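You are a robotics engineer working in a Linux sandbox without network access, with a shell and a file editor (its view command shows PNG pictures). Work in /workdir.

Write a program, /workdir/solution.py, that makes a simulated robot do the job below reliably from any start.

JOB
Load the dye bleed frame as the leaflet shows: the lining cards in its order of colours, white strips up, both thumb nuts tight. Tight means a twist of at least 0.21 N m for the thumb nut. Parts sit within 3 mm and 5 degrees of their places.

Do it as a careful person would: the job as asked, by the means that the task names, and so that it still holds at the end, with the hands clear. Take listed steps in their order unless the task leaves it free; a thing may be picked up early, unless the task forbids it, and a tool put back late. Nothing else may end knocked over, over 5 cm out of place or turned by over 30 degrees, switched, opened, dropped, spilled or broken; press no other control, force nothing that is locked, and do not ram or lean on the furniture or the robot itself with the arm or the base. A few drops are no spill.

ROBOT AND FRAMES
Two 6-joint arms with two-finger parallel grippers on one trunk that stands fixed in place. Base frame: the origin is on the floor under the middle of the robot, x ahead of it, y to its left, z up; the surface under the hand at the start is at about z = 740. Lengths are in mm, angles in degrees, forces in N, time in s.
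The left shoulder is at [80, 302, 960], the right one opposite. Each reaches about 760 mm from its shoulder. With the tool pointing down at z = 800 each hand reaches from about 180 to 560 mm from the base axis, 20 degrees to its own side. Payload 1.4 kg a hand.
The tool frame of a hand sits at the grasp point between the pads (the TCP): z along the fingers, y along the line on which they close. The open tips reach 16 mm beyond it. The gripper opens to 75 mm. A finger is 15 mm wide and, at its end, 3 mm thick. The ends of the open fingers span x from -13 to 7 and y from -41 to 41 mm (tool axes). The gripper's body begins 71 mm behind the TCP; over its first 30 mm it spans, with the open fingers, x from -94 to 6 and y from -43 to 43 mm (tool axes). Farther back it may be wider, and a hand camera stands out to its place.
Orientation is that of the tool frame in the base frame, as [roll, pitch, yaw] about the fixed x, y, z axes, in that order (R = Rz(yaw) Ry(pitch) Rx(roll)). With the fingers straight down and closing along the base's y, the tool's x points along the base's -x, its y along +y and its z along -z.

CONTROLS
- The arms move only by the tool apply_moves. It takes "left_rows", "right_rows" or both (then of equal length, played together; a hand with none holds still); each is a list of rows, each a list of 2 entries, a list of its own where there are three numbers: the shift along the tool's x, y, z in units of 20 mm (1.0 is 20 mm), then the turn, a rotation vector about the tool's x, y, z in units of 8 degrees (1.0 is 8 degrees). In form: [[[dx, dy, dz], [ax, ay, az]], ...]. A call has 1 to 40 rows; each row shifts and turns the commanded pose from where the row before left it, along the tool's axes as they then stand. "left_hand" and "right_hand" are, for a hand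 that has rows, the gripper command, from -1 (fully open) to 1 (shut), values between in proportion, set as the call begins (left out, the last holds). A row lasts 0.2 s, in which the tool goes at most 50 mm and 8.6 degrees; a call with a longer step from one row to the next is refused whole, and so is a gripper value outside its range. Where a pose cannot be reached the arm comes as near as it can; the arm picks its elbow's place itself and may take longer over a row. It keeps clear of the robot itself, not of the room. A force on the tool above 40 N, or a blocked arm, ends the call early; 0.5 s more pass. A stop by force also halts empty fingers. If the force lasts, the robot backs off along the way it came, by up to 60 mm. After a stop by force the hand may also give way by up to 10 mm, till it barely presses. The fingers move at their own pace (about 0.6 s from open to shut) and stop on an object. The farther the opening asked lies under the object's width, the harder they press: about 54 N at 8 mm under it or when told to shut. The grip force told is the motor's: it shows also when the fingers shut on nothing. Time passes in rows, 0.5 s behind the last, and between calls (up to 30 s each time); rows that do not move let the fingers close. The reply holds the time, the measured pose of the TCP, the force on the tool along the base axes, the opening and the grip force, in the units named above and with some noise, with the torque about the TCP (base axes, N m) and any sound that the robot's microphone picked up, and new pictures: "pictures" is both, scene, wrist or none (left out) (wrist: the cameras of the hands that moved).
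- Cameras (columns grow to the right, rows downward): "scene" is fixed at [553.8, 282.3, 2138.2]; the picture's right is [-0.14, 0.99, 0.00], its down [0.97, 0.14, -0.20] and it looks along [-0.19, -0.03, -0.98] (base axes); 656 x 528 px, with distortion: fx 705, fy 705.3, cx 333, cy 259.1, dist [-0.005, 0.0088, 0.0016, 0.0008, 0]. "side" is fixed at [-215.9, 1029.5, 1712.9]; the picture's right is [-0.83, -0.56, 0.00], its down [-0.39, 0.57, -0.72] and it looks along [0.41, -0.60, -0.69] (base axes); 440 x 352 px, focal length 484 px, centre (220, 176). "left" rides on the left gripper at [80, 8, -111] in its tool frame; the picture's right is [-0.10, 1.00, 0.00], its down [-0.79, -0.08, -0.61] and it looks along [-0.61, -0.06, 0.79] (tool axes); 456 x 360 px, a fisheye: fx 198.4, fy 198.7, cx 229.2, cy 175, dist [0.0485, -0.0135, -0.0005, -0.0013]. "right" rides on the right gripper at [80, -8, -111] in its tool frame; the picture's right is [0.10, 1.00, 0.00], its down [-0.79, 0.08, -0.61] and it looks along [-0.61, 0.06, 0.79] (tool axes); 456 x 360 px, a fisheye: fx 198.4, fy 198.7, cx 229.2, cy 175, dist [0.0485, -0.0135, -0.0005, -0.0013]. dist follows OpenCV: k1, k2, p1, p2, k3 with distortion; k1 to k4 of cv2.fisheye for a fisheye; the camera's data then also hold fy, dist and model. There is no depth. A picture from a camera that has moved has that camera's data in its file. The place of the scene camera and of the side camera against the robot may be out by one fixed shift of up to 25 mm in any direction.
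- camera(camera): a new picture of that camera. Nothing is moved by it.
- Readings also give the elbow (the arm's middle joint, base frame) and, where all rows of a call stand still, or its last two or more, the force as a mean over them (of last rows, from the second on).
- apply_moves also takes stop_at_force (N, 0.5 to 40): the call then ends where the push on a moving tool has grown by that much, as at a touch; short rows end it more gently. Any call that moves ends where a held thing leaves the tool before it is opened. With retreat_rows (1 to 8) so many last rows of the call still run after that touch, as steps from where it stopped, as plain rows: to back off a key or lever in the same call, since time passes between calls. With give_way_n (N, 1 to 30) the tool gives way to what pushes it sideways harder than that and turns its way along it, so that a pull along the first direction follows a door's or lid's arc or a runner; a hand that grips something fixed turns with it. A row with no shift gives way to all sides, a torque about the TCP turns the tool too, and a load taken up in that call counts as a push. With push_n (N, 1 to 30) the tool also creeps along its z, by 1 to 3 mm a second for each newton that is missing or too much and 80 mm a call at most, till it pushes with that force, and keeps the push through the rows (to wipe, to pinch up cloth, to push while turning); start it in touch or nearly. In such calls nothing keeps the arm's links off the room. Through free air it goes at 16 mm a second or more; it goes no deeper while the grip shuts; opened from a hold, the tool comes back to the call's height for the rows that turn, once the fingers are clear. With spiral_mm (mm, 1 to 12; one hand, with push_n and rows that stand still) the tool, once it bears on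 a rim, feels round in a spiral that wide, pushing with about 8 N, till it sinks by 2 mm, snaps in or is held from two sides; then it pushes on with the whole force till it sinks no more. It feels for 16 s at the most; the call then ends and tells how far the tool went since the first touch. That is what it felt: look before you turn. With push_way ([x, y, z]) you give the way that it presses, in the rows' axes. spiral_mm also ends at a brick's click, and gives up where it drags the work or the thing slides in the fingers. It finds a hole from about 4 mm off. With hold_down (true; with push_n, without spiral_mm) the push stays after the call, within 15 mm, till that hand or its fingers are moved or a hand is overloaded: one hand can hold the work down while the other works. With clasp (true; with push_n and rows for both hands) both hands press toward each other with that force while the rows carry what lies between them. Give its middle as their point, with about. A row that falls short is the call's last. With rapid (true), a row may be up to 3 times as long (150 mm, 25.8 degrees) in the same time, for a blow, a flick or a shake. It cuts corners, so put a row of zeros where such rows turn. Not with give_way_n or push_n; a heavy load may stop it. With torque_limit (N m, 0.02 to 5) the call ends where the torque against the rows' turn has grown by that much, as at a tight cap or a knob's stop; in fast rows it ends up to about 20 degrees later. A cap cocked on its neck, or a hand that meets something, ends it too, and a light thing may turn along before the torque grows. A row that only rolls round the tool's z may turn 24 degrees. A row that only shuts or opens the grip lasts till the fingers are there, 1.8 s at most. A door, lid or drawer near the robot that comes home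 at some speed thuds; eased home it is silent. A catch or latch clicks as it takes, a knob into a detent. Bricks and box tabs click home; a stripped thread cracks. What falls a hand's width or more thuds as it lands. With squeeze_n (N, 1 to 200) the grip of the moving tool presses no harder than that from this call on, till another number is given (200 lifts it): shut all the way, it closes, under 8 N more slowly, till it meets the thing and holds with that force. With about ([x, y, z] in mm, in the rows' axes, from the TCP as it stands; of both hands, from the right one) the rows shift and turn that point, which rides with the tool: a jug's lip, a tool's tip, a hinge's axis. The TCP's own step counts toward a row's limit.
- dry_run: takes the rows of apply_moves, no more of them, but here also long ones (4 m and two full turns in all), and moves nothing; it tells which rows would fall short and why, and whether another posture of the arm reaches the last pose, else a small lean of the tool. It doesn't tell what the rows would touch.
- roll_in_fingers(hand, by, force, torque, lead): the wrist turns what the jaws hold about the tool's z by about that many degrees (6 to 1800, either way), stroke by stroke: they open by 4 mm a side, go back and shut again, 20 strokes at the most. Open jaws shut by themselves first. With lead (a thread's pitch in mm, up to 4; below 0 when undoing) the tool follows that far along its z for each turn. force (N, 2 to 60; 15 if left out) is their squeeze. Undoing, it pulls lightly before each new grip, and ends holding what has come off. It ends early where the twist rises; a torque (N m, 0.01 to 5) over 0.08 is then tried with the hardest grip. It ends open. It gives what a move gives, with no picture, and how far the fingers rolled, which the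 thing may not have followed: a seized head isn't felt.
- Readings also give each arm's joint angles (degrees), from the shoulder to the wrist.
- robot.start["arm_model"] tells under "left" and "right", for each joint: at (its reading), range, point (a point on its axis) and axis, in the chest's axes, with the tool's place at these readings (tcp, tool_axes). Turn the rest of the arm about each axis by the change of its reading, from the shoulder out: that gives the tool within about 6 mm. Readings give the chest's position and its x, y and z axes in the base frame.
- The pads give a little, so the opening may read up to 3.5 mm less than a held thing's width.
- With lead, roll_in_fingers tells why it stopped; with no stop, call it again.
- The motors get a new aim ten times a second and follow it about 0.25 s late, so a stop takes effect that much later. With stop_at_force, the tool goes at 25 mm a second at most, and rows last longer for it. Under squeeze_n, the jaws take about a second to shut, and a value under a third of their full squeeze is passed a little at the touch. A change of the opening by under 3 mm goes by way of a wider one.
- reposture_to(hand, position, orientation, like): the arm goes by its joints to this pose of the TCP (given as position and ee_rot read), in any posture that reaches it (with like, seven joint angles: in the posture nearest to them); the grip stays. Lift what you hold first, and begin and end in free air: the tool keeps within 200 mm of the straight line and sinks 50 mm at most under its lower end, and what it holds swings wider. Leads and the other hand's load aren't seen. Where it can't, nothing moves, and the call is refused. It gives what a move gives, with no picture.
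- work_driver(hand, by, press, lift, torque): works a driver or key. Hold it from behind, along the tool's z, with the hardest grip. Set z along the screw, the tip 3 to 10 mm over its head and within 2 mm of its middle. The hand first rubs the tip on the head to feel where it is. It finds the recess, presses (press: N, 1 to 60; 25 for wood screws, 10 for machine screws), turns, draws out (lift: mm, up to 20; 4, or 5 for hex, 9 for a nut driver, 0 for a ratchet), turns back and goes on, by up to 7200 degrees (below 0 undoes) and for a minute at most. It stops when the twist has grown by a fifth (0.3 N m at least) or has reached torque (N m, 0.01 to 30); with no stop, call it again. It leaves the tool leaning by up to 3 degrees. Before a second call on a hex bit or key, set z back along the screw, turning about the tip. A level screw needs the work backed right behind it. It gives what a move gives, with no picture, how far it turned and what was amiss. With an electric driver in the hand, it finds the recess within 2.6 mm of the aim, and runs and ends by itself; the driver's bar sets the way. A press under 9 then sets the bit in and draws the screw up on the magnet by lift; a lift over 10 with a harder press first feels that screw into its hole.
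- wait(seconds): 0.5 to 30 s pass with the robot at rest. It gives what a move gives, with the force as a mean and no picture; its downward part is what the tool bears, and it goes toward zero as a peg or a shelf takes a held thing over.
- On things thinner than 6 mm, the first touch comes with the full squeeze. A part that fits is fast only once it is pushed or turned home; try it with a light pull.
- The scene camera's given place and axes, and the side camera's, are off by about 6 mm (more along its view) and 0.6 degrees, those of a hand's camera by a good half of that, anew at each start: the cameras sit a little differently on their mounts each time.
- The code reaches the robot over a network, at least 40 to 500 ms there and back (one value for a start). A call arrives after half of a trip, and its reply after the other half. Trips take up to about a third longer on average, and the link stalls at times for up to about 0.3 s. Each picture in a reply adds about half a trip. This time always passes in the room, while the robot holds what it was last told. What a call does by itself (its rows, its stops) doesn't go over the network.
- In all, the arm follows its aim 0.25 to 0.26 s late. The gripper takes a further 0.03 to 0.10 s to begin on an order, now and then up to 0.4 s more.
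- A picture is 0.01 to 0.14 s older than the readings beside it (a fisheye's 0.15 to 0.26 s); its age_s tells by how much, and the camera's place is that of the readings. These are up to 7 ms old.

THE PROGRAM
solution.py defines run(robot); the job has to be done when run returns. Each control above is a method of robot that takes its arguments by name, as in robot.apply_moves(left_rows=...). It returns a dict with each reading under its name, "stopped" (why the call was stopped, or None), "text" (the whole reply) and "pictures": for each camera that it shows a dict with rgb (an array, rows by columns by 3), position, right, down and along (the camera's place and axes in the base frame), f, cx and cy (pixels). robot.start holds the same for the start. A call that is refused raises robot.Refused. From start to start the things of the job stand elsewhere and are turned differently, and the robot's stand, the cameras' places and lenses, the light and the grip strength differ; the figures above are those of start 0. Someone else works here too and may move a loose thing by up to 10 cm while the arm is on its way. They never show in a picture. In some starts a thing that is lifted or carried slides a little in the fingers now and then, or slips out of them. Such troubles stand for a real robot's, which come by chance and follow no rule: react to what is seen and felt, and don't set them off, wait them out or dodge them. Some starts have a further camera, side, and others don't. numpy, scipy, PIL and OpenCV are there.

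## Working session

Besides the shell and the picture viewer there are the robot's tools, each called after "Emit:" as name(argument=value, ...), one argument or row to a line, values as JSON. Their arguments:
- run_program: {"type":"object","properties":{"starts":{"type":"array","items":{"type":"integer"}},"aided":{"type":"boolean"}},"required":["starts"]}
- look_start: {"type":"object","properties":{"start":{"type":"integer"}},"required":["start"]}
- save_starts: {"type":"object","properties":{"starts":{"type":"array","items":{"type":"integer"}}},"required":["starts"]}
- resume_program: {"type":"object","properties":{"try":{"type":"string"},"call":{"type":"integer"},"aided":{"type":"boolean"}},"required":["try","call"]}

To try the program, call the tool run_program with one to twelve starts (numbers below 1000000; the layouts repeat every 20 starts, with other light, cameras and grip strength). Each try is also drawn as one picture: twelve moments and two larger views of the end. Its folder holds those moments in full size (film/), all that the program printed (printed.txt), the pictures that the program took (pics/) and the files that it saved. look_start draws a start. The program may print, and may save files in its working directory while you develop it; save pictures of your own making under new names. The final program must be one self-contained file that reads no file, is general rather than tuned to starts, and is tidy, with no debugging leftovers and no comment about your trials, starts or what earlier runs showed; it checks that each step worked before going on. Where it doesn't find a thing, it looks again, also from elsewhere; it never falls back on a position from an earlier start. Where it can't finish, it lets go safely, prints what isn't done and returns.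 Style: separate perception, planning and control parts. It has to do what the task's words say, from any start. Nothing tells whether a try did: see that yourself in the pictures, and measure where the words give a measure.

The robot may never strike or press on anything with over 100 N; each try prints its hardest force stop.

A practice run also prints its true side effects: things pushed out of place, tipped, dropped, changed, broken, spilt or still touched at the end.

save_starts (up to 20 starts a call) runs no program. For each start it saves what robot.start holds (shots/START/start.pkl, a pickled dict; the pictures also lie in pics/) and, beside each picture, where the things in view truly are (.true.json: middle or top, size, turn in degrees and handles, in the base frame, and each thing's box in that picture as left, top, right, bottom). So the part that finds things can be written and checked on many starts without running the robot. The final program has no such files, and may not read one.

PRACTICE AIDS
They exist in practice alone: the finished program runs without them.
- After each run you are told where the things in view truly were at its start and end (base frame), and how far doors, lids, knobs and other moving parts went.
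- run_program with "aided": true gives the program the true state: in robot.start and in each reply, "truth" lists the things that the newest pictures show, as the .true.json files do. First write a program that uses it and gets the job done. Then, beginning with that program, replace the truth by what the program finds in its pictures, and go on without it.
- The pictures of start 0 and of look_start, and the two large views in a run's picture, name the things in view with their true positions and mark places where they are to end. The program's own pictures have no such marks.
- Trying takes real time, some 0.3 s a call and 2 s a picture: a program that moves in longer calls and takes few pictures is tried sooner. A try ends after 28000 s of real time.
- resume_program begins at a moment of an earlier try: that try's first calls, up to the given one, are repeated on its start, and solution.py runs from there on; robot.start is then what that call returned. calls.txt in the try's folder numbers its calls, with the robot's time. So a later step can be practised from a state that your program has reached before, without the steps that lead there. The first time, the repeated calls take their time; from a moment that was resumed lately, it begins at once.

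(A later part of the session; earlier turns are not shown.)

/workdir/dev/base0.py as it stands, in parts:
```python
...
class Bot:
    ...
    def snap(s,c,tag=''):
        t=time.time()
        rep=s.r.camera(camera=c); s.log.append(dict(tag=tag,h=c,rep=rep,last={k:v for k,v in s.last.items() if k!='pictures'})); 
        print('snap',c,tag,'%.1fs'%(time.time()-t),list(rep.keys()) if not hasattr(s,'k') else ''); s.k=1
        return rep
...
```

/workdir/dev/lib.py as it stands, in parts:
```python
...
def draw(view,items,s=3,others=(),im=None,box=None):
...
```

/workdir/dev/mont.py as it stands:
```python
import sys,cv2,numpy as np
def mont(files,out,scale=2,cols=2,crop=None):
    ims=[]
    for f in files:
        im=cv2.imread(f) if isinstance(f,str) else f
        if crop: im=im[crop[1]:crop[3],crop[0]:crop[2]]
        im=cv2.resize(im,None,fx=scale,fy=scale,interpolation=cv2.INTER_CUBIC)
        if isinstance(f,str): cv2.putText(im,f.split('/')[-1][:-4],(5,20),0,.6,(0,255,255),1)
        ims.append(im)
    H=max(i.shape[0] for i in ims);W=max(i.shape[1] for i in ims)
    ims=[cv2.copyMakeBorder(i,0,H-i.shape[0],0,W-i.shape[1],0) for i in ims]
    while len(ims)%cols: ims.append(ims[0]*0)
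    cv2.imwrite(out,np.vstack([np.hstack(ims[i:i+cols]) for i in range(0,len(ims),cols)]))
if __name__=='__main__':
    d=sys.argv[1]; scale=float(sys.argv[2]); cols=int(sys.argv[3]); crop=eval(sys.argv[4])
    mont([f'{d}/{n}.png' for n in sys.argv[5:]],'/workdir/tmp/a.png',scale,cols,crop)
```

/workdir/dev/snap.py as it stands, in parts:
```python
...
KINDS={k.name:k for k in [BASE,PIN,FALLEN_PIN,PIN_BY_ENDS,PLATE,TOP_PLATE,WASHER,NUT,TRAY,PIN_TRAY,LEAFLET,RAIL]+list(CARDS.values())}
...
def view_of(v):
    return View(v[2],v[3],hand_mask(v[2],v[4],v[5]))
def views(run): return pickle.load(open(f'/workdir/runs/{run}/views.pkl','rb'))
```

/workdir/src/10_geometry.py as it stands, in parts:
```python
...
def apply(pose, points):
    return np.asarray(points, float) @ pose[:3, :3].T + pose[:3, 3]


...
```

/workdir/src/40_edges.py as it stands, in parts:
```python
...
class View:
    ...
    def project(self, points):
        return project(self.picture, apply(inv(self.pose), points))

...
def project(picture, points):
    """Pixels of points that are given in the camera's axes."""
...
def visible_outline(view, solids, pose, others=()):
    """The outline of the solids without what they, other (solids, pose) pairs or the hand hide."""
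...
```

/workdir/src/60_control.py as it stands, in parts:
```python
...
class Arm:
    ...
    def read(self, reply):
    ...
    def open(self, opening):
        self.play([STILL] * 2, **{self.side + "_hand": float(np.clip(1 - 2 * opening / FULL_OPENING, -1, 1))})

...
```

```bash
cd /workdir && cat src/70_job.py; cat dev/trace.py
```

```text
# ======================================================================================
# Control: the job, step by step.
# ======================================================================================

AIM_BIASES = (0.0, 0.0, -1.0, 1.0, 0.0, -2.0, 2.0)
CALIBRATION_LOOKS = [(0, 10, 150), (60, 10, 125), (-60, 10, 125), (0, 0, 110), (0, 30, 125)]
SWEEP = [lying(430, y) for y in sorted(span(600, 200), key=abs)] + [lying(340, y) for y in range(-500, 600, 200)]
MOST_TRIES = 8


class Job:
    def __init__(self, robot):
        self.robot, self.world = robot, World()
        self.arms = [Arm(robot, side) for side in ("left", "right")]
        self.scene, self.scene_error, self.begun = None, np.eye(4), None

    # ---- getting about

    def go(self, arm, joints):
        for other in self.arms:
            if other is not arm:
                self.park(other)
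        self.travel(arm, joints)

    def travel(self, arm, joints):
        arm.follow(plan_route(arm, joints, arm.spheres(), Obstacles(self.world.shapes())))

    def park(self, arm):
        if not arm.is_parked():
            self.travel(arm, PARKED)
        if not arm.aim_known:
            arm.take_aim()

    def look_at(self, arm, target, yaw, lean, distance):
        joints = viewpoint(arm, target, yaw, lean, distance, Obstacles(self.world.shapes()))
        if joints is None:
            return None
        self.go(arm, joints)
        return arm.look()

    @property
    def builder(self):
        return min(self.arms, key=lambda arm: distance_from(arm, self.world.base.pose))

    # ---- looking round

    def survey(self):
        for arm in self.arms:
            self.park(arm)
        picture = self.robot.camera(camera="scene")["pictures"]["scene"]
        self.scene = View(picture, camera_pose(picture) @ self.scene_error).without(
            [shape for arm in self.arms for shape in arm.shapes()])
        self.world.survey(self.scene)
        self.seek(FIXTURES)
        if not self.world.base:
            raise Trouble("the base is not to be seen")

    def seek(self, kinds):
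        """Goes over the bench with the hands' cameras while things of some kinds are lacking."""
        arms = [arm for arm in self.arms if arm.calibration.done] or self.arms
        for place in SWEEP:
            if any(self.world.lacking(kind) for kind in kinds):
                view = self.look_at(min(arms, key=lambda arm: distance_from(arm, place)), place[:3, 3], 0, 10, 190)
                if view:
                    self.world.add_from(view, kinds)

    def frame_views(self, arm):
        """Views of the frame from several sides, each with the base's pose in it."""
        arm.open(FULL_OPENING)
        for yaw in (0, 60, -60):
            view = self.look_at(arm, self.world.base.pose[:3, 3] + 50 * UP, yaw, 10, 110)
            if view:
                yield view, self.world.locate_base(view, 30)

    def calibrate(self, arm):
        """Finds the arm's errors from several looks at the big things near it."""
        world, first = self.world, not any(one.calibration.done for one in self.arms)
        calibration = arm.calibration = Calibration(arm.side)
        things = sorted(world.trays, key=lambda tray: distance_from(arm, tray.pose) + 150 * (tray.kind is PIN_TRAY))
        things = [world.base] * (arm is self.builder) + things
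        expected = {thing: thing.pose for thing in things if thing is things[0] or distance_from(arm, thing.pose) < 620}
        looks = [(things[0], look) for look in CALIBRATION_LOOKS] + [(thing, (0, 0, 150)) for thing in list(expected)[1:]]
        poses = {}
        arm.open(FULL_OPENING)
        for thing, (yaw, lean, distance) in looks:
            view = self.look_at(arm, thing.pose[:3, 3] + 15 * UP, yaw, lean, distance + 0.25 * (thing.kind.width - 96))
            if view:
                calibration.see_fingers(view.picture, arm.opening)
                found = world.sight(view, thing, len(calibration.sightings) < 2 or thing not in poses)
                if found:
                    calibration.add(thing, arm.joints, view, found)
                    if abs(wrap(yaw_of(found.pose) - yaw_of(expected[thing]))) > 90:
                        expected[thing] = expected[thing] @ turn(z=180)
                    poses = calibration.refine(expected, 25 if first else 5)
                    for one, pose in poses.items():
                        world.move(one, pose)
        if len(calibration.sightings) < 4:
            raise Trouble(f"the {arm.side} arm's looks do not agree")
        calibration.done = True
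        overseen = {thing: pose for thing, pose in poses.items() if thing.view.picture is self.scene.picture}
        if first and overseen:
            error = camera_error(self.scene, expected, overseen)
            self.scene_error = self.scene_error @ error
            self.scene = View(self.scene.picture, self.scene.pose @ error, self.scene.blind)
            world.survey(self.scene)

    def ready(self, arm):
        if not arm.calibration.done:
            self.calibrate(arm)
        return arm

    def read_order(self):
        arm = self.ready(self.builder)
        self.seek(PARTS)
        pose = self.world.leaflet.pose
        for lean, distance in ((50, 230), (40, 270), (58, 200)):
            outward = np.degrees(np.arctan2(*(pose[:2, 3] - mirrored(arm.side, shift(*SHOULDER))[:2, 3])[::-1]))
            view = self.look_at(arm, apply(pose, [26, 0, 0]), -outward, lean, distance)
            colours = view and read_leaflet(view, pose)
            if colours:
                return colours
        colours = read_leaflet(self.scene, pose)
        if not colours:
            raise Trouble("the leaflet cannot be read")
        return colours

    def find(self, arm, thing, doubt):
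        """Looks where a loose part lies; tells how much higher it seems than what it rests on."""
        found = self.world.locate(arm.look(), thing, doubt)
        if not found:
            self.world.miss(thing)
            raise Trouble(f"the {thing.kind.name} is not where it was")
        standing = levelled(found.pose, height_of(thing.pose))
        thing.pose = standing if thing.kind is PIN else self.world.rested(thing, found.pose)
        return height_of(found.pose) - height_of(thing.pose)

    # ---- picking up and putting down

    def close_on(self, arm, thing, grasp, sag):
        """Grips a thing that seems `sag` mm higher than it is; gives it with its pose in the tool frame."""
        tool, rise = grasp.tool(thing, self.world)
        tool = shift(z=sag) @ tool
        arm.glide(shift(z=4) @ tool, 5)
        arm.settle(tool, ORIGIN, LOOSE, 4, tries=5)
        depth = height_of(tool) - 3 * (rise > 0)
        for _ in range(3):
            arm.dip(ORIGIN, depth)
            if rise > 0 or abs(height_of(arm.pose) - depth) < 1.3:
                break
        arm.shut(HANDLING[thing.kind].squeeze)
        if not arm.holds(thing.kind):
            raise Trouble(f"the fingers missed the {thing.kind.name}")
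        held = inv(arm.pose) @ shift(z=sag) @ thing.pose @ turn(z=grasp.yaw)
        return Thing(thing.kind, shift(y=-apply(held, (HANDLING[thing.kind].tips + 4) * UP)[1]) @ held)

    def pick_up(self, arm, thing, onward):
        kind, world = thing.kind, self.world
        for doubt in (30, 10, 10):
            _, grasp = plan_grasp(arm, thing, world, onward)
            if not grasp:
                raise Trouble(f"the {kind.name} cannot be gripped")
            planned = grasp.tool(thing, world)[0]
            self.go(arm, raised(arm, arm.calibration.joints(planned), 45))
            if abs(arm.opening - opening_for(kind)) > 1.5:
                arm.open(opening_for(kind))
            sag = self.find(arm, thing, doubt)
            tool = shift(z=sag) @ grasp.tool(thing, world)[0]
            if norm((tool - planned)[:3, 3]) < 12 and joint_margin(arm.calibration.joints(shift(z=18) @ tool)) > 1:
                break
        arm.glide(shift(z=18) @ tool)
        arm.load = self.close_on(arm, thing, grasp, self.find(arm, thing, 5))
        world.take(thing)
        arm.rise(34 if kind is PIN else 24, 5)
        arm.watch_load(arm.look(), clear=True)

    def put_down(self, arm, places=None):
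        """Lays the held part at the best of some resting places, or wherever there is room."""
        kind, held = arm.load.kind, arm.load.pose
        places = places or resting_places(kind, self.world, arm, arm, lambda _: 0.0)
        _, plan = plan_rest(arm, kind, held, places, Obstacles(self.world.shapes()))
        if not plan:
            raise Trouble(f"there is no room for the {kind.name}")
        seat, placement = plan
        self.go(arm, arm.calibration.joints(shift(z=15 + placement.drop) @ seat @ placement.attitude @ inv(held)))
        arm.watch_load(arm.look(), clear=True)
        tool = seat @ placement.attitude @ inv(arm.load.pose)
        arm.glide(shift(z=5) @ tool, 5)
        arm.settle(tool, arm.load.pose[:3, 3], 1.5 * LOOSE, 5, tries=3)
        arm.dip(arm.load.pose[:3, 3], height_of(seat) - 1.5)
        self.world.put(kind, levelled(arm.load_shape[1], height_of(seat)))
        arm.let_go()
        arm.rise(25)

    def draw_nearer(self, arm, tray, thing):
        """Draws a tray a little toward the arm by one of its rails."""
        world = self.world
        view = self.look_at(arm, tray.pose[:3, 3], 0, 5, 150)
        found = view and world.locate(view, tray, 25)
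        if found:
            world.move(tray, levelled(found.pose, 0.0))
            _, plan = plan_drawing(arm, tray, thing, world)
            if plan:
                rail, grasp, draw = plan
                arm.open(opening_for(RAIL))
                self.go(arm, arm.calibration.joints(shift(z=20) @ grasp.tool(rail, world)[0]))
                found = world.locate(arm.look(), tray, 5) or found
                rail.pose = levelled(found.pose, 0.0) @ inv(tray.pose) @ rail.pose
                self.close_on(arm, rail, grasp, height_of(found.pose))
                start = arm.pose
                world.drawn_trays.append(tray.pose[:2, 3])
                arm.glide(draw @ start, 4, in_touch=True)
                arm.open(opening_for(RAIL))
                world.move(tray, levelled(arm.pose @ inv(start) @ tray.pose, 0.0))
                arm.rise(25)

    def fetch(self, slot):
        """Gets a part for the slot into the building hand, by way of a better place if need be."""
        world, builder, thing = self.world, self.builder, self.nearest(slot.kind)
        onward = filling_cost(builder, slot, thing.kind, world)
        easiest = min(cost + onward(held) for cost, _, held in grips_for(thing.kind, True))
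        bearable = easiest + (7.0 if thing.kind is FALLEN_PIN else 3.2)
        if plan_grasp(builder, thing, world, onward)[0] > bearable:
            nearer = self.ready(min(self.arms, key=lambda arm: distance_from(arm, thing.pose)))
            tray = thing.kind in LAYERS and world.drawable_tray(thing)
            if tray and plan_grasp(nearer, thing, world)[0] > 3.2:
                self.draw_nearer(nearer, tray, thing)
        if plan_grasp(builder, thing, world, onward)[0] > bearable:
            relay = plan_relay([arm for arm in self.arms if arm.calibration.done], builder, thing, world, onward)
            if relay:
                thing.kind, thing.pose = relay.kind, relay.pose
                self.pick_up(relay.carrier, thing, relay.onward)
                self.put_down(relay.carrier, relay.places)
                thing = world.loose[-1]
        self.pick_up(builder, thing, onward)
        if thing.kind is FALLEN_PIN:
            builder.load = Thing(PIN, stood_up(builder.load.pose))

    def nearest(self, kind):
        """The part to take next. A fallen pin goes first, while the frame is still open."""
        things = [thing for thing in self.world.loose if is_same_part(thing.kind, kind)]
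        if not things:
            raise Trouble(f"no {kind.name} is to be seen")
        return min(things, key=lambda thing: (self.world.misses_at(thing.pose), thing.kind is kind,
                                              distance_from(self.builder, thing.pose)))

    # ---- getting lost parts back

    def is_filled(self, arm, slot):
        return any(self.world.is_filled(view, deck, slot.kind, slot.seat) for view, deck in self.frame_views(arm))

    def retrieve(self, arm, slot):
        """Seeks a lacking part on the bench, then on the frame and in the pins' sockets."""
        world, kind = self.world, slot.kind
        self.seek([FALLEN_PIN if kind is PIN else kind])
        if world.lacking(kind) and kind in LAYERS:
            self.lift_out(arm, slot)
        elif world.lacking(kind):
            for view, deck in self.frame_views(arm):
                world.add_from_frame(view, deck, kind)
        if world.lacking(kind) and kind is PIN:
            world.full_sockets = list(PIN_SOCKETS)
            world.place_pins()

    def lift_out(self, arm, slot):
        """Shuts the fingers over a layer's seat, so as to take out the layer if it is stuck there."""
        world, stuck = self.world, shift(z=12) @ slot.seat
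        thing = Thing(slot.kind, world.base.pose @ stuck)
        _, grasp = plan_grasp(arm, thing, world, filling_cost(arm, slot, slot.kind, world))
        if grasp:
            rise = STUD_TOP + 20 - stuck[2, 3]
            self.go(arm, raised(arm, arm.calibration.joints(grasp.tool(thing, world)[0]), rise))
            thing.pose = world.locate_base(arm.look(), 30) @ stuck
            arm.glide(shift(z=rise) @ grasp.tool(thing, world)[0])
            try:
                arm.load = self.close_on(arm, thing, grasp, 0.0)
            except Trouble:
                arm.open(FULL_OPENING)
            arm.rise(rise, 4)
            if arm.load:
                arm.watch_load(arm.look(), world.posts(world.base.pose), clear=True)

    # ---- building

    def fill(self, slot):
        """Fills a slot, going on from wherever an earlier try has left its part."""
        world, arm = self.world, self.ready(self.builder)
        for one in self.arms:
            if one.load and (one is not arm or one.load.kind is not slot.kind):
                self.put_down(one)
        astray = not arm.load and (slot is self.begun or world.lacking(slot.kind))
        if not (astray and self.is_filled(arm, slot)):
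            if astray and world.lacking(slot.kind):
                self.retrieve(arm, slot)
            if not arm.load:
                self.fetch(slot)
            self.begun = slot
            self.put_in(arm, slot)
        if slot.kind is NUT:
            self.tighten(slot)
        world.built.append((slot.kind, slot.seat))

    def put_in(self, arm, slot):
        """Leads the held part to its seat and checks it there; lays it aside if it does not go in."""
        for bias in AIM_BIASES:
            insertion = self.approach(arm, slot, bias)
            if not insertion:
                break
            if insertion.lead_down():
                insertion.release()
                view = arm.look()
                deck = self.world.locate_base(view, 5)
                if self.world.is_filled(view, deck, slot.kind, slot.seat) or self.is_filled(arm, slot):
                    return
                raise Trouble(f"the {slot.kind.name} does not sit right")
            insertion.withdraw()
        self.put_down(arm)
        raise Trouble(f"the {slot.kind.name} does not go in as it was held")

    def approach(self, arm, slot, bias):
        """Brings the held part over its slot, planning anew if the base or the part has moved.
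        Gives the insertion that can begin there, or None."""
        world = self.world
        for _ in range(4):
            _, placement = plan_filling(arm, slot, arm.load.pose, world, Obstacles(world.shapes()))
            if not placement:
                break
            insertion = Insertion(world, arm, slot, placement, bias)
            planned = insertion.tool(insertion.clear_height)
            self.go(arm, raised(arm, arm.calibration.joints(planned), 27 if slot.kind is PIN else 12))
            insertion.watch(120, clear=True)
            now = insertion.tool(insertion.clear_height)
            if norm(as_step(inv(planned) @ now)) < 10 and joint_margin(arm.calibration.joints(now)) > 1:
                return insertion
        return None

    def tighten(self, slot):
        arm = self.builder
        screwing = Screwing(self.world, arm, slot)
        arm.open(opening_for(NUT))
        self.go(arm, arm.calibration.joints(screwing.tool(screwing.first, -25)))
        screwing.descend()
        screwing.tighten()

    # ---- the whole

    def lift_clear(self, arm):
        """Frees a hand from whatever it was at, keeping what it holds well."""
        if arm.load and not arm.holds(arm.load.kind):
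            arm.load = None
        if not arm.is_parked():
            if not arm.load and arm.opening < 60:
                arm.open(arm.opening + 12)
            arm.rise(max(20.0, STUD_TOP + 30 - height_of(arm.pose)))
            if not arm.aim_known:
                arm.take_aim()

    def retire(self):
        for arm in self.arms:
            self.lift_clear(arm)
        for arm in self.arms:
            if arm.load:
                self.put_down(arm)
            self.park(arm)

    def persist(self, step, *arguments):
        """Does a step; after trouble, looks at the whole bench again and tries anew."""
        for attempt in range(MOST_TRIES):
            try:
                if attempt or not self.scene:
                    for arm in self.arms:
                        self.lift_clear(arm)
                    self.survey()
                return step(*arguments)
            except (Trouble, self.robot.Refused) as trouble:
                print(f"Trouble: {trouble}.")
        raise Trouble("nothing helped")

    def run(self):
        slots = []
        try:
            slots = assembly(self.persist(self.read_order))
            for slot in slots:
                self.persist(self.fill, slot)
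            self.persist(self.tighten, slots[-2])
            print("The frame is loaded and both thumb nuts are tight.")
        except Trouble:
            left = [slot.kind.name for slot in slots[len(self.world.built):]] or ["the check of the first thumb nut"]
            print("Not done:", ", ".join(left) if slots else "every part")
        with contextlib.suppress(Trouble):
            self.persist(self.retire)


def run(robot):
    Job(robot).run()


# ---- development tracing
import time,traceback,pickle,os
np.set_printoptions(precision=2,suppress=True,linewidth=220)
OUT=open('out.txt','w');CLOCK=[0,0];JOB=[None];NP=[0];LAST=[None]
def say(*a): print('%6.1f #%d'%tuple(CLOCK),*a,file=OUT,flush=True)
def keep(view,items,tag,others=()):
    s=2;im=cv2.resize(view.rgb[:,:,::-1],None,fx=s,fy=s,interpolation=cv2.INTER_CUBIC)
    for solids,pose in items:
        o=visible_outline(view,solids,pose,[x for x in list(items)+list(others) if x[1] is not pose])
        for (u,v) in view.project(apply(pose,o[:,:3])): cv2.circle(im,(int(((u+.5)*s-.5)*4),int(((v+.5)*s-.5)*4)),2,(0,0,255),-1,cv2.LINE_AA,2)
    NP[0]+=1;n='v%03d_%s.jpg'%(NP[0],tag.replace(' ','')[:12]);cv2.imwrite(n,im[:520] if im.shape[0]<800 else im);return n[:4]
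def wrapf(owner,name,after=None,before=None):
    f=owner[name] if isinstance(owner,dict) else getattr(owner,name)
    def g(*a,**k):
        if before: before(*a,**k)
        r=f(*a,**k)
        if after: after(r,*a,**k)
        return r
    if isinstance(owner,dict): owner[name]=g
    else: setattr(owner,name,g)
G=globals()
def _read(r,s,reply):
    CLOCK[0]=max(CLOCK[0],reply['t']);CLOCK[1]+=reply is not s.robot.start
    t=reply.get('text','');i=t.find('chest axes');t=t[t.find(']]',i)+2:].strip() if i>=0 else ''
    t=' '.join(l for l in t.split('\n') if 'picture' not in l and l.strip())
    if t and reply is not s.robot.start: say('  TEXT',t[:200])
    if norm(s.force)>22: say('  FORCE',s.force)
    if CLOCK[0]>4500: raise Stop()
wrapf(Arm,'read',_read)
VIEWS=[]
def _look(r,s): LAST[0]=r;VIEWS.append((CLOCK[1],s.side,r.picture,r.pose,s.calibration.mount,s.opening,s.joints,s.reply.get('truth')))
wrapf(Arm,'look',_look)
FITS=[];QUIET=[0]
wrapf(World,'spot',before=lambda *a:QUIET.__setitem__(0,1),after=lambda r,w,v,k,h:(QUIET.__setitem__(0,0),v.rgb.shape[0]<400 and say('  seek',k.name,[t.pose[:2,3] for t in r],keep(v,[t.shape for t in r],'seek'))))
wrapf(World,'add_from_frame',before=lambda *a:QUIET.__setitem__(0,1),after=lambda r,w,v,d,k:(QUIET.__setitem__(0,0),say('  from frame',k.name,w.lacking(k),keep(v,[t.shape for t in w.loose[-1:]],'frame'))))
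wrapf(World,'is_filled',lambda r,*a:r or say('  NOT FILLED'))
def _fit(tag):
    def after(r,view,kind,pose,*a,**k):
        if view.rgb.shape[0]>400 or QUIET[0]: return
        others=list([x for x in a if isinstance(x,(list,tuple))][0])
        if tag=='held':
            if r[1]: say('    SLID from sup %.2f ev %.0f'%(r[0].support,r[0].evidence))
            r=r[1] or r[0]
        say('   ',tag,kind.name,as_step(inv(pose)@r.pose),'sup %.2f ev %.0f z %.1f'%(r.support,r.evidence,height_of(r.pose)),keep(view,[(kind.solids,r.pose)],tag+kind.name,others))
        FITS.append((NP[0],tag,len(VIEWS)-1,kind.name,pose,r.pose,[(([k_ for k_,v in KINDS.items() if v.solids is s]+['shanks'])[0],p) for s,p in others]))
    return after
KINDS={k.name:k for k in [BASE,PIN,FALLEN_PIN,PIN_BY_ENDS,PLATE,TOP_PLATE,WASHER,NUT,TRAY,PIN_TRAY,LEAFLET,RAIL]+list(CARDS.values())}
for n in('fit_level','fit_held','fit_seated'): wrapf(G,n,_fit(n[4:]))
wrapf(World,'sight',lambda r,w,view,thing,rough:say('sight',thing.kind.name,*((as_step(inv(thing.pose)@r.pose),'%.2f'%r.support) if r else ['NONE']),keep(view,[(thing.kind.solids,r.pose if r else thing.pose)],'sight',w.shapes_near(thing))))
wrapf(Calibration,'solve',lambda r,c,*a:say('  cal',c.side,c.offsets,'misfit %.1f'%r[1].max(),as_step(inv(camera_mount(c.side))@c.mount),len(c.mount_steps)))
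wrapf(G,'camera_error',lambda r,*a:say('scene error',as_step(r)))
wrapf(World,'survey',lambda r,w,v:say('survey',[(t.kind.name[:5],)+tuple(int(x) for x in t.pose[:3,3]-[0,0,740]) for t in w.fixtures+w.loose if t.kind is not PIN],keep(v,w.shapes(),'survey')))
wrapf(G,'read_leaflet',lambda r,v,p:say('leaflet',r,keep(v,[(LEAFLET.solids,p)],'leaflet')))
wrapf(Job,'fill',before=lambda j,s:(say('=== FILL',len(j.world.built),s.kind.name),os.path.exists('snap%02d.pkl'%len(j.world.built)) or snapshot(j)))
wrapf(Job,'pick_up',before=lambda j,a,t,o:say('pick',a.side,t.kind.name,t.pose[:3,3]))
wrapf(Job,'put_down',before=lambda j,a,p=():say('PUT down',a.side,len(p)))
wrapf(Job,'draw_nearer',before=lambda j,a,*p:say('DRAW',a.side))
wrapf(Job,'retrieve',before=lambda *a:say('RETRIEVE'));wrapf(Job,'lift_out',before=lambda *a:say('LIFT OUT'));wrapf(Job,'tighten',before=lambda *a:say('TIGHTEN'))
wrapf(G,'plan_stroke',lambda r,*a:say('  stroke cost %.1f lean %.0f'%(r[0],180-tilt_of(r[1][0])),r[1][1:]))
wrapf(Insertion,'enter',before=lambda c,g:say(' enter',g.height,'tilt %.0f drop %.1f lean %.0f'%(tilt_of(c.placement.attitude),c.placement.drop,180-tilt_of(c.arm.load.pose))),after=lambda r,c,g:say('  passed' if r else '  CAUGHT',g.height,c.slot.kind.name))
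wrapf(Insertion,'lower',lambda r,c:r or say('  NOT DOWN'))
def truth_of(c):
    T=c.arm.reply.get('truth') or [];T=T['things'] if isinstance(T,dict) else T
    b=[t for t in T if t['name']=='frame base']
    if not b: return ''
    b=b[0];yaw=yaw_of(c.deck)+wrap(b['yaw']-yaw_of(c.deck),180);B=lying(*b['centre'][:2],yaw);k=c.slot.kind
    mine=apply(c.part(),[0,0,k.face/2]);t=[(apply(inv(B),t['centre']),t) for t in T if k.name.split()[-1] in t['name'] and (k is TOP_PLATE)==('top' in t['name'])]
    if not t: return 'T none'
    p,t=min(t,key=lambda x:norm(x[0]-mine));return 'T-est %s tilt %s/%.0f'%((p-mine).round(1),t['tilt'],tilt_of(c.part()))+('' if k.is_round else ' dyaw %.1f'%wrap(t['yaw']-yaw-yaw_of(c.part()),180))
wrapf(Insertion,'watch',lambda r,c,*a,**k:say('      at',(c.part()[:3,3]-[*c.slot.seat[:2,3],0]).round(1),truth_of(c)))
def _shut(r,a,q): say('  shut %.1f'%a.opening,'tips',apply(a.pose,fingertips(a.opening))[:,2]-BENCH,a.force)
wrapf(Arm,'shut',_shut)
wrapf(Arm,'settle',lambda r,a,goal,point,tol,hover=0,**k:say('    settle',r,a.aiming_miss(goal,point,hover)[0]))
wrapf(Insertion,'excess',lambda r,c,g:say('  excess %.1f'%r,c.arm.force))
wrapf(Arm,'let_go',before=lambda a:say('  let go at',as_step(inv(JOB[0].world.base.pose)@a.load_shape[1]),a.force))
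TW=[]
wrapf(Screwing,'swing',lambda r,s,a,b,press=0:press and TW.append('%.2f'%s.arm.moment[2]))
wrapf(Screwing,'stroke',lambda r,s,t:(say('   twist left %.1f turned %.0f'%(s.left_to_go(),s.first-r[0]),r[1],' '.join(TW)),TW.clear()))
_Tinit=Trouble.__init__
NT=[0]
def _ti(s,*a):
    _Tinit(s,*a);say('!!! TROUBLE',*a);NT[0]+=1
    if NT[0]>MAXT: raise Stop()
MAXT=9
Trouble.__init__=_ti
def snapshot(j):
    w=j.world;T=lambda t:(t.kind.name,t.pose)
    pickle.dump(dict(call=CLOCK[1],arms=[dict(aim=a.aim,lead_up=a.lead_up,lead_down=a.lead_down,cal={k:v for k,v in a.calibration.__dict__.items() if k!='sightings'}) for a in j.arms],err=j.scene_error,
        outline=w.outline,leaflet=T(w.leaflet),fixtures=[T(t) for t in w.fixtures],loose=[T(t) for t in w.loose],built=[(k.name,s) for k,s in w.built],sockets=w.full_sockets,drawn=w.drawn_trays),open('snap%02d.pkl'%len(w.built),'wb'))
def restore(j,path):
    d=pickle.load(open(path,'rb'));w=j.world;T=lambda t:Thing(KINDS[t[0]],t[1])
    for a,s in zip(j.arms,d['arms']): a.calibration.__dict__.update(s.pop('cal'));a.__dict__.update(s)
    j.scene_error=d['err'];w.outline=d['outline'];w.leaflet=T(d['leaflet']);w.fixtures=[T(t) for t in d['fixtures']];w.loose=[T(t) for t in d['loose']];w.built=[(KINDS[k],s) for k,s in d['built']];w.full_sockets=d['sockets'];w.drawn_trays=d['drawn'];CLOCK[1]=d['call']
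    j.scene=True;j.read_order=lambda:list(CARDS)
    full=assembly;n=len(w.built);fill=j.fill;j.fill=lambda s,c=[0]:None if [x.seat.tolist() for x in full(list(CARDS))].index(s.seat.tolist())<n else fill(s)
class Stop(Exception): pass
def run(robot):
    j=Job(robot);JOB[0]=j
    if RESUME: restore(j,RESUME)
    cam=robot.camera
    def _stop(j,s):
        if len(j.world.built)>=LIMIT: raise Stop()
    wrapf(Job,'fill',before=_stop);wrapf(Job,'survey',lambda *a:CLOCK.__setitem__(1,CLOCK[1]+1))
    try: j.run()
    except Stop: pass
    except Exception: say(traceback.format_exc())
    say('END built',len(j.world.built),'cpu %.0f'%time.process_time())
    pickle.dump((VIEWS,FITS),open('views.pkl','wb'))
    print('\n'*1500)
```

```bash
cd /workdir && cat dev/caught.py dev/snap.py dev/v.py dev/lib.py dev/ed.py; ls runs | tail -30; python3 dev/caught.py 022 | head -120
```

```text
import sys,glob,re
for f in sorted(glob.glob('/workdir/runs/%s*/out.txt'%sys.argv[1])):
    L=open(f).read().split('\n')
    for i,l in enumerate(L):
        if 'CAUGHT' in l or 'NOT DOWN' in l:
            ats=[k for k in range(max(0,i-40),i) if '  at [' in L[k]][-2:];e=[k for k in range(max(0,i-60),i) if ' enter ' in L[k]][-1]
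            cut=lambda s:re.sub(' +',' ',s[s.index('at [')+3:]).replace('T-est ','').replace('tilt ','t').replace('dyaw ','y')
            print(f.split('start')[1][:-8],l[7:].replace('CAUGHT ','').replace('  ',' '),'|',L[e].split('tilt')[1].replace('drop ','d').replace('lean ','l'),'|',' -> '.join(cut(L[k]) for k in ats),'SLID'*any('SLID' in x for x in L[ats[0]:i]))
exec(open('/workdir/dev/lib.py').read())
KINDS={k.name:k for k in [BASE,PIN,FALLEN_PIN,PIN_BY_ENDS,PLATE,TOP_PLATE,WASHER,NUT,TRAY,PIN_TRAY,LEAFLET,RAIL]+list(CARDS.values())}
class R:
    start=start(0)
    class Refused(Exception): pass
def job(run,n):
    d=pickle.load(open(f'/workdir/runs/{run}/snap%02d.pkl'%n,'rb'));j=Job(R());w=j.world;T=lambda t:Thing(KINDS[t[0]],t[1])
    for a,s in zip(j.arms,d['arms']): a.calibration.__dict__.update(s.pop('cal'));a.__dict__.update(s)
    j.scene_error=d['err'];w.outline=d['outline'];w.leaflet=T(d['leaflet']);w.fixtures=[T(t) for t in d['fixtures']];w.loose=[T(t) for t in d['loose']];w.built=[(KINDS[k],s) for k,s in d['built']];w.full_sockets=d['sockets'];w.drawn_trays=d['drawn'];j.call=d['call']
    return j
SLOTS=assembly(list(CARDS))
def describe(g):
    t=g.grip[:3,:3];return 'yaw %.0f lean %.0f side %.0f off %.0f'%(g.yaw,np.degrees(np.arcsin(t[0,2])),np.degrees(np.arcsin(t[2,1])),g.grip[0,3])
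def view_of(v):
    return View(v[2],v[3],hand_mask(v[2],v[4],v[5]))
def views(run): return pickle.load(open(f'/workdir/runs/{run}/views.pkl','rb'))
import cv2,glob,numpy as np,sys,os
# v.py RUN x0,y0,x1,y1 scale cols n n n
run=sys.argv[1];box=eval(sys.argv[2]);s=float(sys.argv[3]);cols=int(sys.argv[4]);ims=[]
for n in sys.argv[5:]:
    f=sorted(glob.glob(f'/workdir/runs/{run}/v{int(n):03d}*'))[0];im=cv2.imread(f)
    if box: im=im[box[1]:box[3],box[0]:box[2]]
    im=cv2.resize(im,None,fx=s,fy=s,interpolation=cv2.INTER_AREA);cv2.putText(im,os.path.basename(f)[1:-4],(4,14),0,.45,(0,255,255),1);ims.append(im)
H=max(i.shape[0] for i in ims);W=max(i.shape[1] for i in ims)
ims=[cv2.copyMakeBorder(i,0,H-i.shape[0],0,W-i.shape[1],0) for i in ims]
while len(ims)%cols: ims.append(ims[0]*0)
if os.path.exists('/workdir/tmp/a.png'): os.remove('/workdir/tmp/a.png')
cv2.imwrite('/workdir/tmp/a.png',np.vstack([np.hstack(ims[i:i+cols]) for i in range(0,len(ims),cols)]))
import pickle,time,glob,json,sys
for f in sorted(glob.glob('/workdir/src/[1-7]*.py')): exec(compile(open(f).read(),f,'exec'))
np.set_printoptions(precision=2,suppress=True,linewidth=200)
sys.path.insert(0,'/workdir/dev')
from mont import mont
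def rpose(s,h):
    P=shift(*s[h+'_position']);P[:3,:3]=Rotation.from_euler('xyz',s[h+'_ee_rot'],degrees=True).as_matrix();return P
def start(i): return pickle.load(open(f'/workdir/shots/{i}/start.pkl','rb'))
def draw(view,items,s=3,others=(),im=None,box=None):
    if im is None: im=cv2.resize(view.rgb[:,:,::-1],None,fx=s,fy=s,interpolation=cv2.INTER_CUBIC)
    allp=[]
    for solids,pose in items:
        o=visible_outline(view,solids,pose,[x for x in list(items)+list(others) if x[1] is not pose])
        for (u,v),t in zip(view.project(apply(pose,o[:,:3])),o[:,6]):
            allp.append((u,v));cv2.circle(im,(int(round(((u+.5)*s-.5)*4)),int(round(((v+.5)*s-.5)*4))),3,{0:(0,0,255),1:(255,0,255),-1:(0,255,0)}[int(t)],-1,cv2.LINE_AA,2)
    if box is not None and allp:
        c=((np.min(allp,0)+np.max(allp,0))/2*s).astype(int);im=cv2.getRectSubPix(im,(box[0],box[1]),(float(c[0]),float(c[1])))
    return im
def campose(p):
    P=np.eye(4);P[:3,:]=np.c_[p['right'],p['down'],p['along'],p['position']];return P
def true_things(i):
    T={}
    for f in glob.glob(f'/workdir/shots/{i}/pics/*.true.json'):
        for t in json.load(open(f))['things']: T[(t['name'],)+tuple(np.round(t['centre']))]=t
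    return list(T.values())
def use(name):
    s=open(f'/workdir/dev/{name}.py').read();i=s.rfind("\nif __name__");exec(s[:i] if i>0 else s,globals())
def pic_of(f):
    j=json.load(open(f[:-4]+'.json'));j['rgb']=cv2.imread(f)[:,:,::-1].copy();return j
def sub(f,a,b):
    f='/workdir/src/'+f if '/' not in f else f
    s=open(f).read();assert s.count(a)==1,(f,s.count(a),a);open(f,'w').write(s.replace(a,b))
def between(f,a,b,new):
    f='/workdir/src/'+f if '/' not in f else f
    s=open(f).read();assert s.count(a)==1,(f,s.count(a),a);i=s.index(a);j=s.index(b,i+len(a)) if b else len(s);open(f,'w').write(s[:i]+new+s[j:])
019_start11
019_start14
019_start15
019_start17
019_start18
019_start2
020_start1000
020_start1002
020_start1005
020_start1008
020_start1010
020_start1011
020_start1012
020_start1013
020_start1014
020_start1015
020_start1017
020_start1018
022_start1
022_start12
022_start13
022_start16
022_start19
022_start3
022_start4
022_start5
022_start6
022_start7
022_start8
022_start9
1 #159  18.0 pin |  0 d0.5 l24 | [-1.1 -1. 21.6] [0.7 0.7 0.4] t1/0 -> [-1.6 -2.8 17.4] [1.7 1. 0.6] t1/0 
1 #692  86.0 washer |  0 d4.5 l19 | [ 0.5 -1.6 88.1] [-0.1 2.4 1.4] t1/0 -> [-0.9 0.4 85.8] [ 0.8 1.7 -0.3] t1/1 
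1 #707  86.0 washer |  0 d4.5 l20 | [ 0.4 -0.7 89.6] [-0.5 2.8 0.9] t0/0 -> [-1. 0.7 85.8] [ 1. 1.3 -0.3] t1/1 
1 #743  86.0 washer |  0 d4.5 l19 | [-0.1 0.2 89.6] [2.2 2.1 0.9] t1/0 -> [ 0.4 0.2 84.5] [1.7 2.1 1. ] t1/1 
1 #817  86.0 washer |  0 d0.6 l20 | [ 0.2 -1.4 89.3] [ 0.3 0.2 -0.8] t1/1 -> [ 0.4 -1.9 86. ] [ 0. 0.7 -0.5] t1/0 
12 #170  86.0 plate |  0 d8.8 l22 | [-0.3 -0.6 87.9] [-3.3 -0.1 -0.9] t2/1 y-0.3 -> [-0.3 -1.1 88. ] [-3.3 0.5 -1. ] t2/1 y0.1 
12 #183  86.0 plate |  0 d14.4 l22 | [ 0.7 -1.1 88.6] [-3.5 -0.3 0.4] t3/1 y-0.3 -> [ 0.1 -1.3 88.2] [-2.9 -0.1 -0.2] t3/1 y0.1 
12 #199  86.0 plate |  0 d14.2 l22 | [-1. -0.8 87.9] [-2.6 0.1 -0.9] t2/1 y-0.1 -> [-1.1 -1.1 88.3] [-3.2 -0.3 -0.3] t3/1 y0.3 
12 #626  NOT DOWN |  0 d0.8 l19 | [-0.1 1.4 76.1] T none -> [ 0.4 0.8 68. ] T none 
12 #660  NOT DOWN |  0 d0.6 l21 | [ 0.3 0.3 76. ] T none -> [ 0.1 0.5 69.5] T none 
12 #695  NOT DOWN |  0 d0.7 l21 | [-0.3 1. 78.9] T none -> [ 0.1 0.8 69.5] T none 
12 #827  86.0 thumb nut |  0 d0.5 l21 | [ 0.3 -0.7 87.8] T none -> [ 0.8 -1.5 87.3] T none 
12 #847  86.0 thumb nut |  0 d0.5 l21 | [ 0.3 -1. 87.8] T none -> [ 1. -1.9 87.4] T none 
12 #861  86.0 thumb nut |  0 d0.5 l21 | [ 0.4 -0.1 90.4] T none -> [-0.2 0.6 85.8] T none 
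12 #887  86.0 thumb nut |  0 d0.5 l21 | [ 0.6 -1.6 90.1] T none -> [ 1.4 -2.8 87.4] T none 
12 #900  86.0 thumb nut |  0 d0.5 l21 | [ 0.4 -1.2 88.9] T none -> [ 1. -1.7 87.3] T none 
13 #118  18.0 pin |  0 d0.5 l5 | [ 1.8 -0.6 20.5] [ 0.2 -0.6 -0.5] t1/0 -> [ 2. -0.8 18.7] [ 0. -0.4 -0.7] t1/0 
13 #226  86.0 plate |  0 d8.5 l19 | [ 1.4 -0.5 89.7] [-4.1 -0.6 0.3] t2/2 y0.0 -> [ 0.5 -0.1 87.7] [-4. -0.6 0.3] t3/0 y0.0 
13 #240  86.0 plate |  4 d15.0 l22 | [ 0. -0.6 87.6] [-3.5 0.1 0.4] t6/4 y1.1 -> [ 2.6 -1.7 86.4] [-3.3 0.1 -4.4] t6/4 y1.2 
13 #253  86.0 plate |  2 d14.0 l22 | [-0.3 0.3 88.9] [-4.2 -0.6 0.1] t4/2 y0.9 -> [-0.3 -0.3 87.2] [-4.1 0. 0.8] t4/2 y0.6 
13 #263  86.0 plate |  2 d14.0 l22 | [ 1.8 -0. 88.9] [-4.1 -0. 0.1] t4/2 y0.6 -> [ 1.3 -0.2 86.9] [-3.5 0.1 0.1] t4/2 y1.0 
13 #278  86.0 plate |  2 d14.1 l22 | [ 0.6 -0.5 88.3] [-4.1 -0.1 -0.3] t5/3 y0.8 -> [ 1.2 -0.6 87.1] [-3.8 -0.4 0.9] t4/2 y1.4 
13 #286  86.0 plate |  2 d14.2 l22 | [-1.4 -0.1 88.8] [-4. 0.3 0.2] t4/2 y1.0 -> [-1.9 -0.1 87.2] [-3.9 -0.7 -0.2] t4/2 y1.0 
13 #554  86.0 plate |  0 d3.9 l19 | [ 0.9 -0.5 88.9] [-3.6 -0.6 0.1] t1/2 y0.7 -> [ 1. -1.2 87.1] [-3.6 0. -0.1] t2/0 y0.1 
13 #565  86.0 plate |  0 d3.2 l22 | [ 0.1 -0.4 88.1] [-3.6 -0.4 -0.1] t2/0 y0.7 -> [-0. -0.7 86.6] [-3.5 -0. 0.4] t2/0 y1.0 
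13 #581  86.0 plate |  0 d3.2 l22 | [-0. -0.7 88. ] [-3.5 -0.1 0. ] t3/1 y0.6 -> [-0.1 -0.4 87.1] [-4.4 0. -0.1] t2/0 y1.1 
13 #807  86.0 washer |  0 d4.7 l15 | [ 0.2 0.2 87.2] [-1.2 0.3 1.3] t1/0 -> [-0.1 0.1 84.8] [-1.9 0.8 0.7] t1/0 
13 #850  86.0 thumb nut |  0 d0.5 l21 | [ 0.8 -0.4 88.5] T none -> [-0.2 0.2 86.2] T none 
19 #397  86.0 plate |  0 d3.9 l17 | [-0.7 -0.1 87.5] [ 3.5 -0.8 0.5] t2/2 y0.5 -> [-0.7 0.2 87.6] [ 2.9 -0.2 0.4] t3/1 y0.9 
19 #410  86.0 plate |  0 d3.7 l17 | [-0.3 -0.1 89. ] [ 3.9 -0.4 -0. ] t2/0 y0.5 -> [-0.2 -0.2 87.3] [ 3.8 -0.2 -0.3] t3/0 y0.7 
19 #425  86.0 plate |  0 d3.6 l17 | [ 0.4 -1. 89.3] [ 3.7 -0.4 0.7] t3/1 y1.3 -> [ 0.4 -1.2 87. ] [ 3.6 -0.1 0. ] t3/0 y1.3 
19 #436  86.0 plate |  0 d3.7 l17 | [-1.2 0. 87.4] [ 3.8 -0.9 0.6] t3/0 y1.4 -> [-2.4 -0.8 86.2] [ 4.2 -0.5 -0.2] t3/0 y1.1 
19 #451  86.0 plate |  0 d3.8 l17 | [-0.7 -0.1 87. ] [ 4.3 -0.4 1. ] t2/1 y1.1 -> [-0.5 -0.2 87. ] [ 4.1 -0.2 0. ] t3/0 y1.0 
19 #463  86.0 plate |  0 d3.7 l17 | [ 1.5 -0.4 87.4] [ 3.5 -0.5 0.6] t2/1 y1.7 -> [ 1.4 -0.5 87.3] [ 3.5 -0.4 0.7] t3/1 y0.7 
3 #643  86.0 thumb nut |  0 d0.5 l20 | [-0.8 -0.7 89.1] T none -> [-0.8 -1.6 87.1] T none 
3 #653  86.0 thumb nut |  0 d0.5 l20 | [ 0.4 -0.7 90. ] T none -> [ 0.3 -2.2 87. ] T none 
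3 #854  86.0 thumb nut |  0 d0.5 l25 | [ 0.2 -0.8 87.8] T none -> [ 0.4 -0.2 85.5] T none 
3 #880  86.0 thumb nut |  0 d0.5 l25 | [ 0.5 -1.4 88.8] T none -> [-0.6 -0.9 86.1] T none 
5 #145  18.0 pin |  0 d0.5 l9 | [-0.4 -1.7 20.3] [ 0.8 0.1 -2.3] t1/0 -> [-0.5 -1.9 20. ] [ 1. -0.7 -2. ] t1/0 
5 #459  86.0 plate |  0 d2.5 l21 | [-0.4 -0.4 87.8] [ 3.4 -0.6 0.2] t3/1 y0.6 -> [-0.6 -1.1 87. ] [ 3.6 0.1 -0. ] t2/0 y0.7 
6 #47  18.0 pin |  0 d0.5 l5 | [-1.6 -0.7 20.6] [-0.6 1.3 -1.6] t1/1 -> [-2.1 -1.2 19.4] [-0.8 1.1 -1.4] t1/1 
7 #524  64.0 purple card |  6 d9.1 l19 | [-0.6 -1. 69.4] [-0.3 -0.2 -0.9] t6/6 y-0.5 -> [-0.7 -2. 59.9] [-0. -0.3 -0.4] t7/6 y0.2 
7 #556  64.0 purple card |  6 d9.3 l20 | [-0.3 -1. 69.8] [-0.6 -0.2 -0.3] t6/6 y-0.7 -> [-1.2 -0.8 59.4] [-0.8 0.4 -0.9] t6/6 y0.1 
7 #578  64.0 purple card |  6 d9.3 l20 | [ 1.7 -0.4 68.1] [-0.7 0.4 -0.6] t6/6 y-0.2 -> [ 0.2 -1.7 59.5] [-0.1 0.5 -1. ] t6/6 y0.1 
7 #614  64.0 purple card |  6 d9.3 l20 | [-0.3 -0.4 69.3] [-0.7 0.1 -0.8] t6/6 y-0.6 -> [-1.3 -2.5 59.5] [-0.4 0.1 -1. ] t6/6 y-0.1 
7 #645  64.0 purple card |  6 d9.3 l20 | [ 0.7 -0.6 68.9] [-0.6 0.4 -0.4] t6/6 y0.1 -> [-0.7 -0.2 59.1] [-0.3 -0.1 -0.6] t6/6 y0.2 
7 #682  64.0 purple card |  6 d9.2 l20 | [ 1.7 -1.5 70.7] [-0.6 0.5 -0.2] t6/6 y-0.4 -> [-0.2 -1.8 59.8] [-0.7 0.5 -0.3] t7/7 y0.1 
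7 #690  86.0 purple card |  6 d9.3 l21 | [-2.4 -0.6 89.7] [-0.6 0.1 -1.2] t6/6 y0.3 -> [-2.3 -1.4 85.3] [-0.6 -0.2 -0.8] t7/6 y-0.2 
7 #884  86.0 washer |  0 d1.2 l26 | [ 0.5 0. 87.5] [ 0.1 -1.7 -1. ] t0/0 -> [ 0.1 -1. 87.6] [ 0.6 -1.7 -2.1] t1/0 
7 #1216  86.0 thumb nut |  0 d0.5 l26 | [-0.2 -0.8 89.6] T none -> [-0.4 0.2 84.5] T none 
8 #555  NOT DOWN |  0 d1.0 l19 | [ 0.6 1. 77.7] T none -> [ 0.4 0.7 70.5] T none 
8 #621  86.0 washer |  0 d4.1 l19 | [ 0.3 -0.5 87.8] [-0.1 -0.4 -0.3] t2/0 -> [-0.7 -1.9 86.4] [ 0.2 -0.2 -0.9] t1/1 
8 #670  86.0 thumb nut |  0 d0.5 l20 | [-0.6 -0.9 88.4] T none -> [-1.2 -1. 87.9] T none 
8 #682  86.0 thumb nut |  0 d0.5 l20 | [-0.8 -0.9 89.8] T none -> [ 0.1 -0.3 85.6] T none 
8 #710  86.0 thumb nut |  0 d0.5 l20 | [ 0.5 -0.2 88.8] T none -> [ 0.7 0.5 85.4] T none 
8 #731  86.0 thumb nut |  0 d0.5 l20 | [-0.1 -2. 89.3] T none -> [ 1.7 -3.4 86.1] T none 
8 #750  86.0 thumb nut |  0 d0.5 l20 | [-0.1 -0.9 89. ] T none -> [ 0.1 -2. 87.6] T none 
8 #925  86.0 thumb nut |  0 d0.5 l20 | [-0.2 -0.4 89.3] T none -> [ 0.8 0.1 86.5] T none 
8 #939  86.0 thumb nut |  0 d0.5 l20 | [-0.6 -0.6 89.1] T none -> [ 0.2 -0.1 86.7] T none 
```

```bash
cd /workdir && awk '/=== FILL/{b=NR} /#397 .*CAUGHT/{print b, NR}' runs/022_start19/out.txt; grep -n "#397 .*CAUGHT" runs/022_start19/out.txt | cut -d: -f1 | while read n; do sed -n "$((n-32)),$((n))p" runs/022_start19/out.txt | cut -c1-150; done
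```

```text
357 388
 799.0 #371     seated green card [-1.24 -1.02 -0.41  0.26 -0.05  0.28] sup 0.89 ev 70 z 33.3 v175
 799.0 #371 === FILL 8 plate
 799.0 #371 pick left plate [505.08 428.07 752.  ]
 807.6 #374     level plate [ 6.21  4.23 -2.53 -0.27  1.64  0.16] sup 0.95 ev 60 z 9.5 v176
 810.6 #376     level plate [-3.35  0.51 -1.   -0.04  0.08  0.26] sup 1.00 ev 61 z 11.0 v177
 812.3 #377     settle True [ 0.78  0.42  0.   -0.03  0.31 -0.19]
 818.4 #380   shut 56.8 tips [ 9.    8.92 11.66 11.58] [ 1.4  0.6 -0.3]
 821.3 #382     held plate [-1.36 -0.3   1.07 -0.5  -0.07 -0.37] sup 0.89 ev 30 z 32.8 v178
 828.3 #384     level base [ 0.13  0.67 -0.78  0.23 -0.02  0.01] sup 0.93 ev 71 z -0.8 v179
 828.3 #384     SLID from sup 0.89 ev 32
 828.3 #384     held plate [ 2.45  0.25 -0.28  0.02  2.14  0.17] sup 0.94 ev 37 z 103.1 v180
 828.3 #384       at [ -2.6   0.  103.9] T-est [ 2.7 -0.   0.1] tilt 1/2 dyaw 0.7
 828.3 #384  enter 86.0 tilt 0 drop 3.9 lean 17
 831.0 #386     level base [ 0.98 -2.99  0.51  0.02  0.02  0.47] sup 0.88 ev 74 z 0.5 v181
 831.0 #386     held plate [ 0.18 -0.18 -0.16 -0.41 -0.02 -0.38] sup 0.95 ev 37 z 86.7 v182
 831.0 #386       at [-1.7  2.6 86.3] T-est [ 3.5  0.6 -0.3] tilt 2/1 dyaw 0.5
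 835.0 #389     settle True [-0.23 -0.07  2.11 -1.64 -0.26 -0.17]
 836.0 #390     level base [-0.32  1.38  0.19  0.17  0.01 -0.24] sup 0.84 ev 60 z 0.2 v183
 836.0 #390     held plate [ 0.16 -0.22 -0.11 -0.54 -0.07 -0.51] sup 0.90 ev 33 z 87.4 v184
 836.0 #390       at [-0.1 -1.4 87.3] T-est [ 3.3 -0.4 -0.3] tilt 2/2 dyaw 0.6
 837.6 #391     settle True [-0.29 -0.26  1.66 -1.38 -0.26 -0.3 ]
 838.6 #392     level base [-0.46  0.64  0.3   0.03  0.07  0.05] sup 0.84 ev 59 z 0.3 v185
 838.6 #392     held plate [ 0.15 -0.14 -0.13 -0.25 -0.03 -0.27] sup 0.90 ev 33 z 87.6 v186
 838.6 #392       at [-0.4 -1.  87.4] T-est [ 3.2  0.1 -0.4] tilt 2/1 dyaw 0.7
 840.2 #393     settle True [-0.38 -0.1   1.38 -1.24 -0.29 -0.45]
 841.2 #394     level base [-0.16  0.22  0.43  0.37  0.18 -0.01] sup 0.89 ev 67 z 0.4 v187
 841.2 #394     held plate [ 0.19 -0.14 -0.19 -0.21 -0.01 -0.25] sup 0.93 ev 36 z 87.7 v188
 841.2 #394       at [-0.7 -0.1 87.5] T-est [ 3.5 -0.8  0.5] tilt 2/2 dyaw 0.5
 846.2 #397     level base [ 0.77 -2.05 -0.15  0.39  0.24  0.06] sup 0.85 ev 70 z -0.1 v189
 846.2 #397     held plate [ 0.19 -0.1  -0.17 -0.1   0.04 -0.13] sup 0.93 ev 37 z 87.3 v190
 846.2 #397       at [-0.7  0.2 87.6] T-est [ 2.9 -0.2  0.4] tilt 3/1 dyaw 0.9
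 846.2 #397   excess 1.7 [ 2.6 -0.3  1.9]
 846.2 #397   CAUGHT 86.0 plate
```

```bash
cd /workdir && cat > dev/h1.py <<'E'
exec(open('/workdir/dev/snap.py').read())
run,nums=sys.argv[1],[int(x) for x in sys.argv[2:]]
V,F=views(run);ims=[]
for n,tag,vi,kn,p0,p1,oth in F:
    if n in nums:
        v=view_of(V[vi]);k=KINDS[kn]
        raw=cv2.resize(v.rgb[:,:,::-1],None,fx=4,fy=4,interpolation=cv2.INTER_CUBIC)
        a=draw(v,[(k.solids,p1)],4,box=(640,420));c=draw(v,[],4)
        o=visible_outline(v,k.solids,p1);px=v.project(apply(p1,o[:,:3]));cc=((px.min(0)+px.max(0))/2*4).astype(int)
        ims.append(np.hstack([cv2.getRectSubPix(raw,(640,420),(float(cc[0]),float(cc[1]))),a]))
cv2.imwrite('/workdir/tmp/a.png',np.vstack(ims))
E
python3 dev/h1.py 022_start19 178 184
```

```text
(no output)
```

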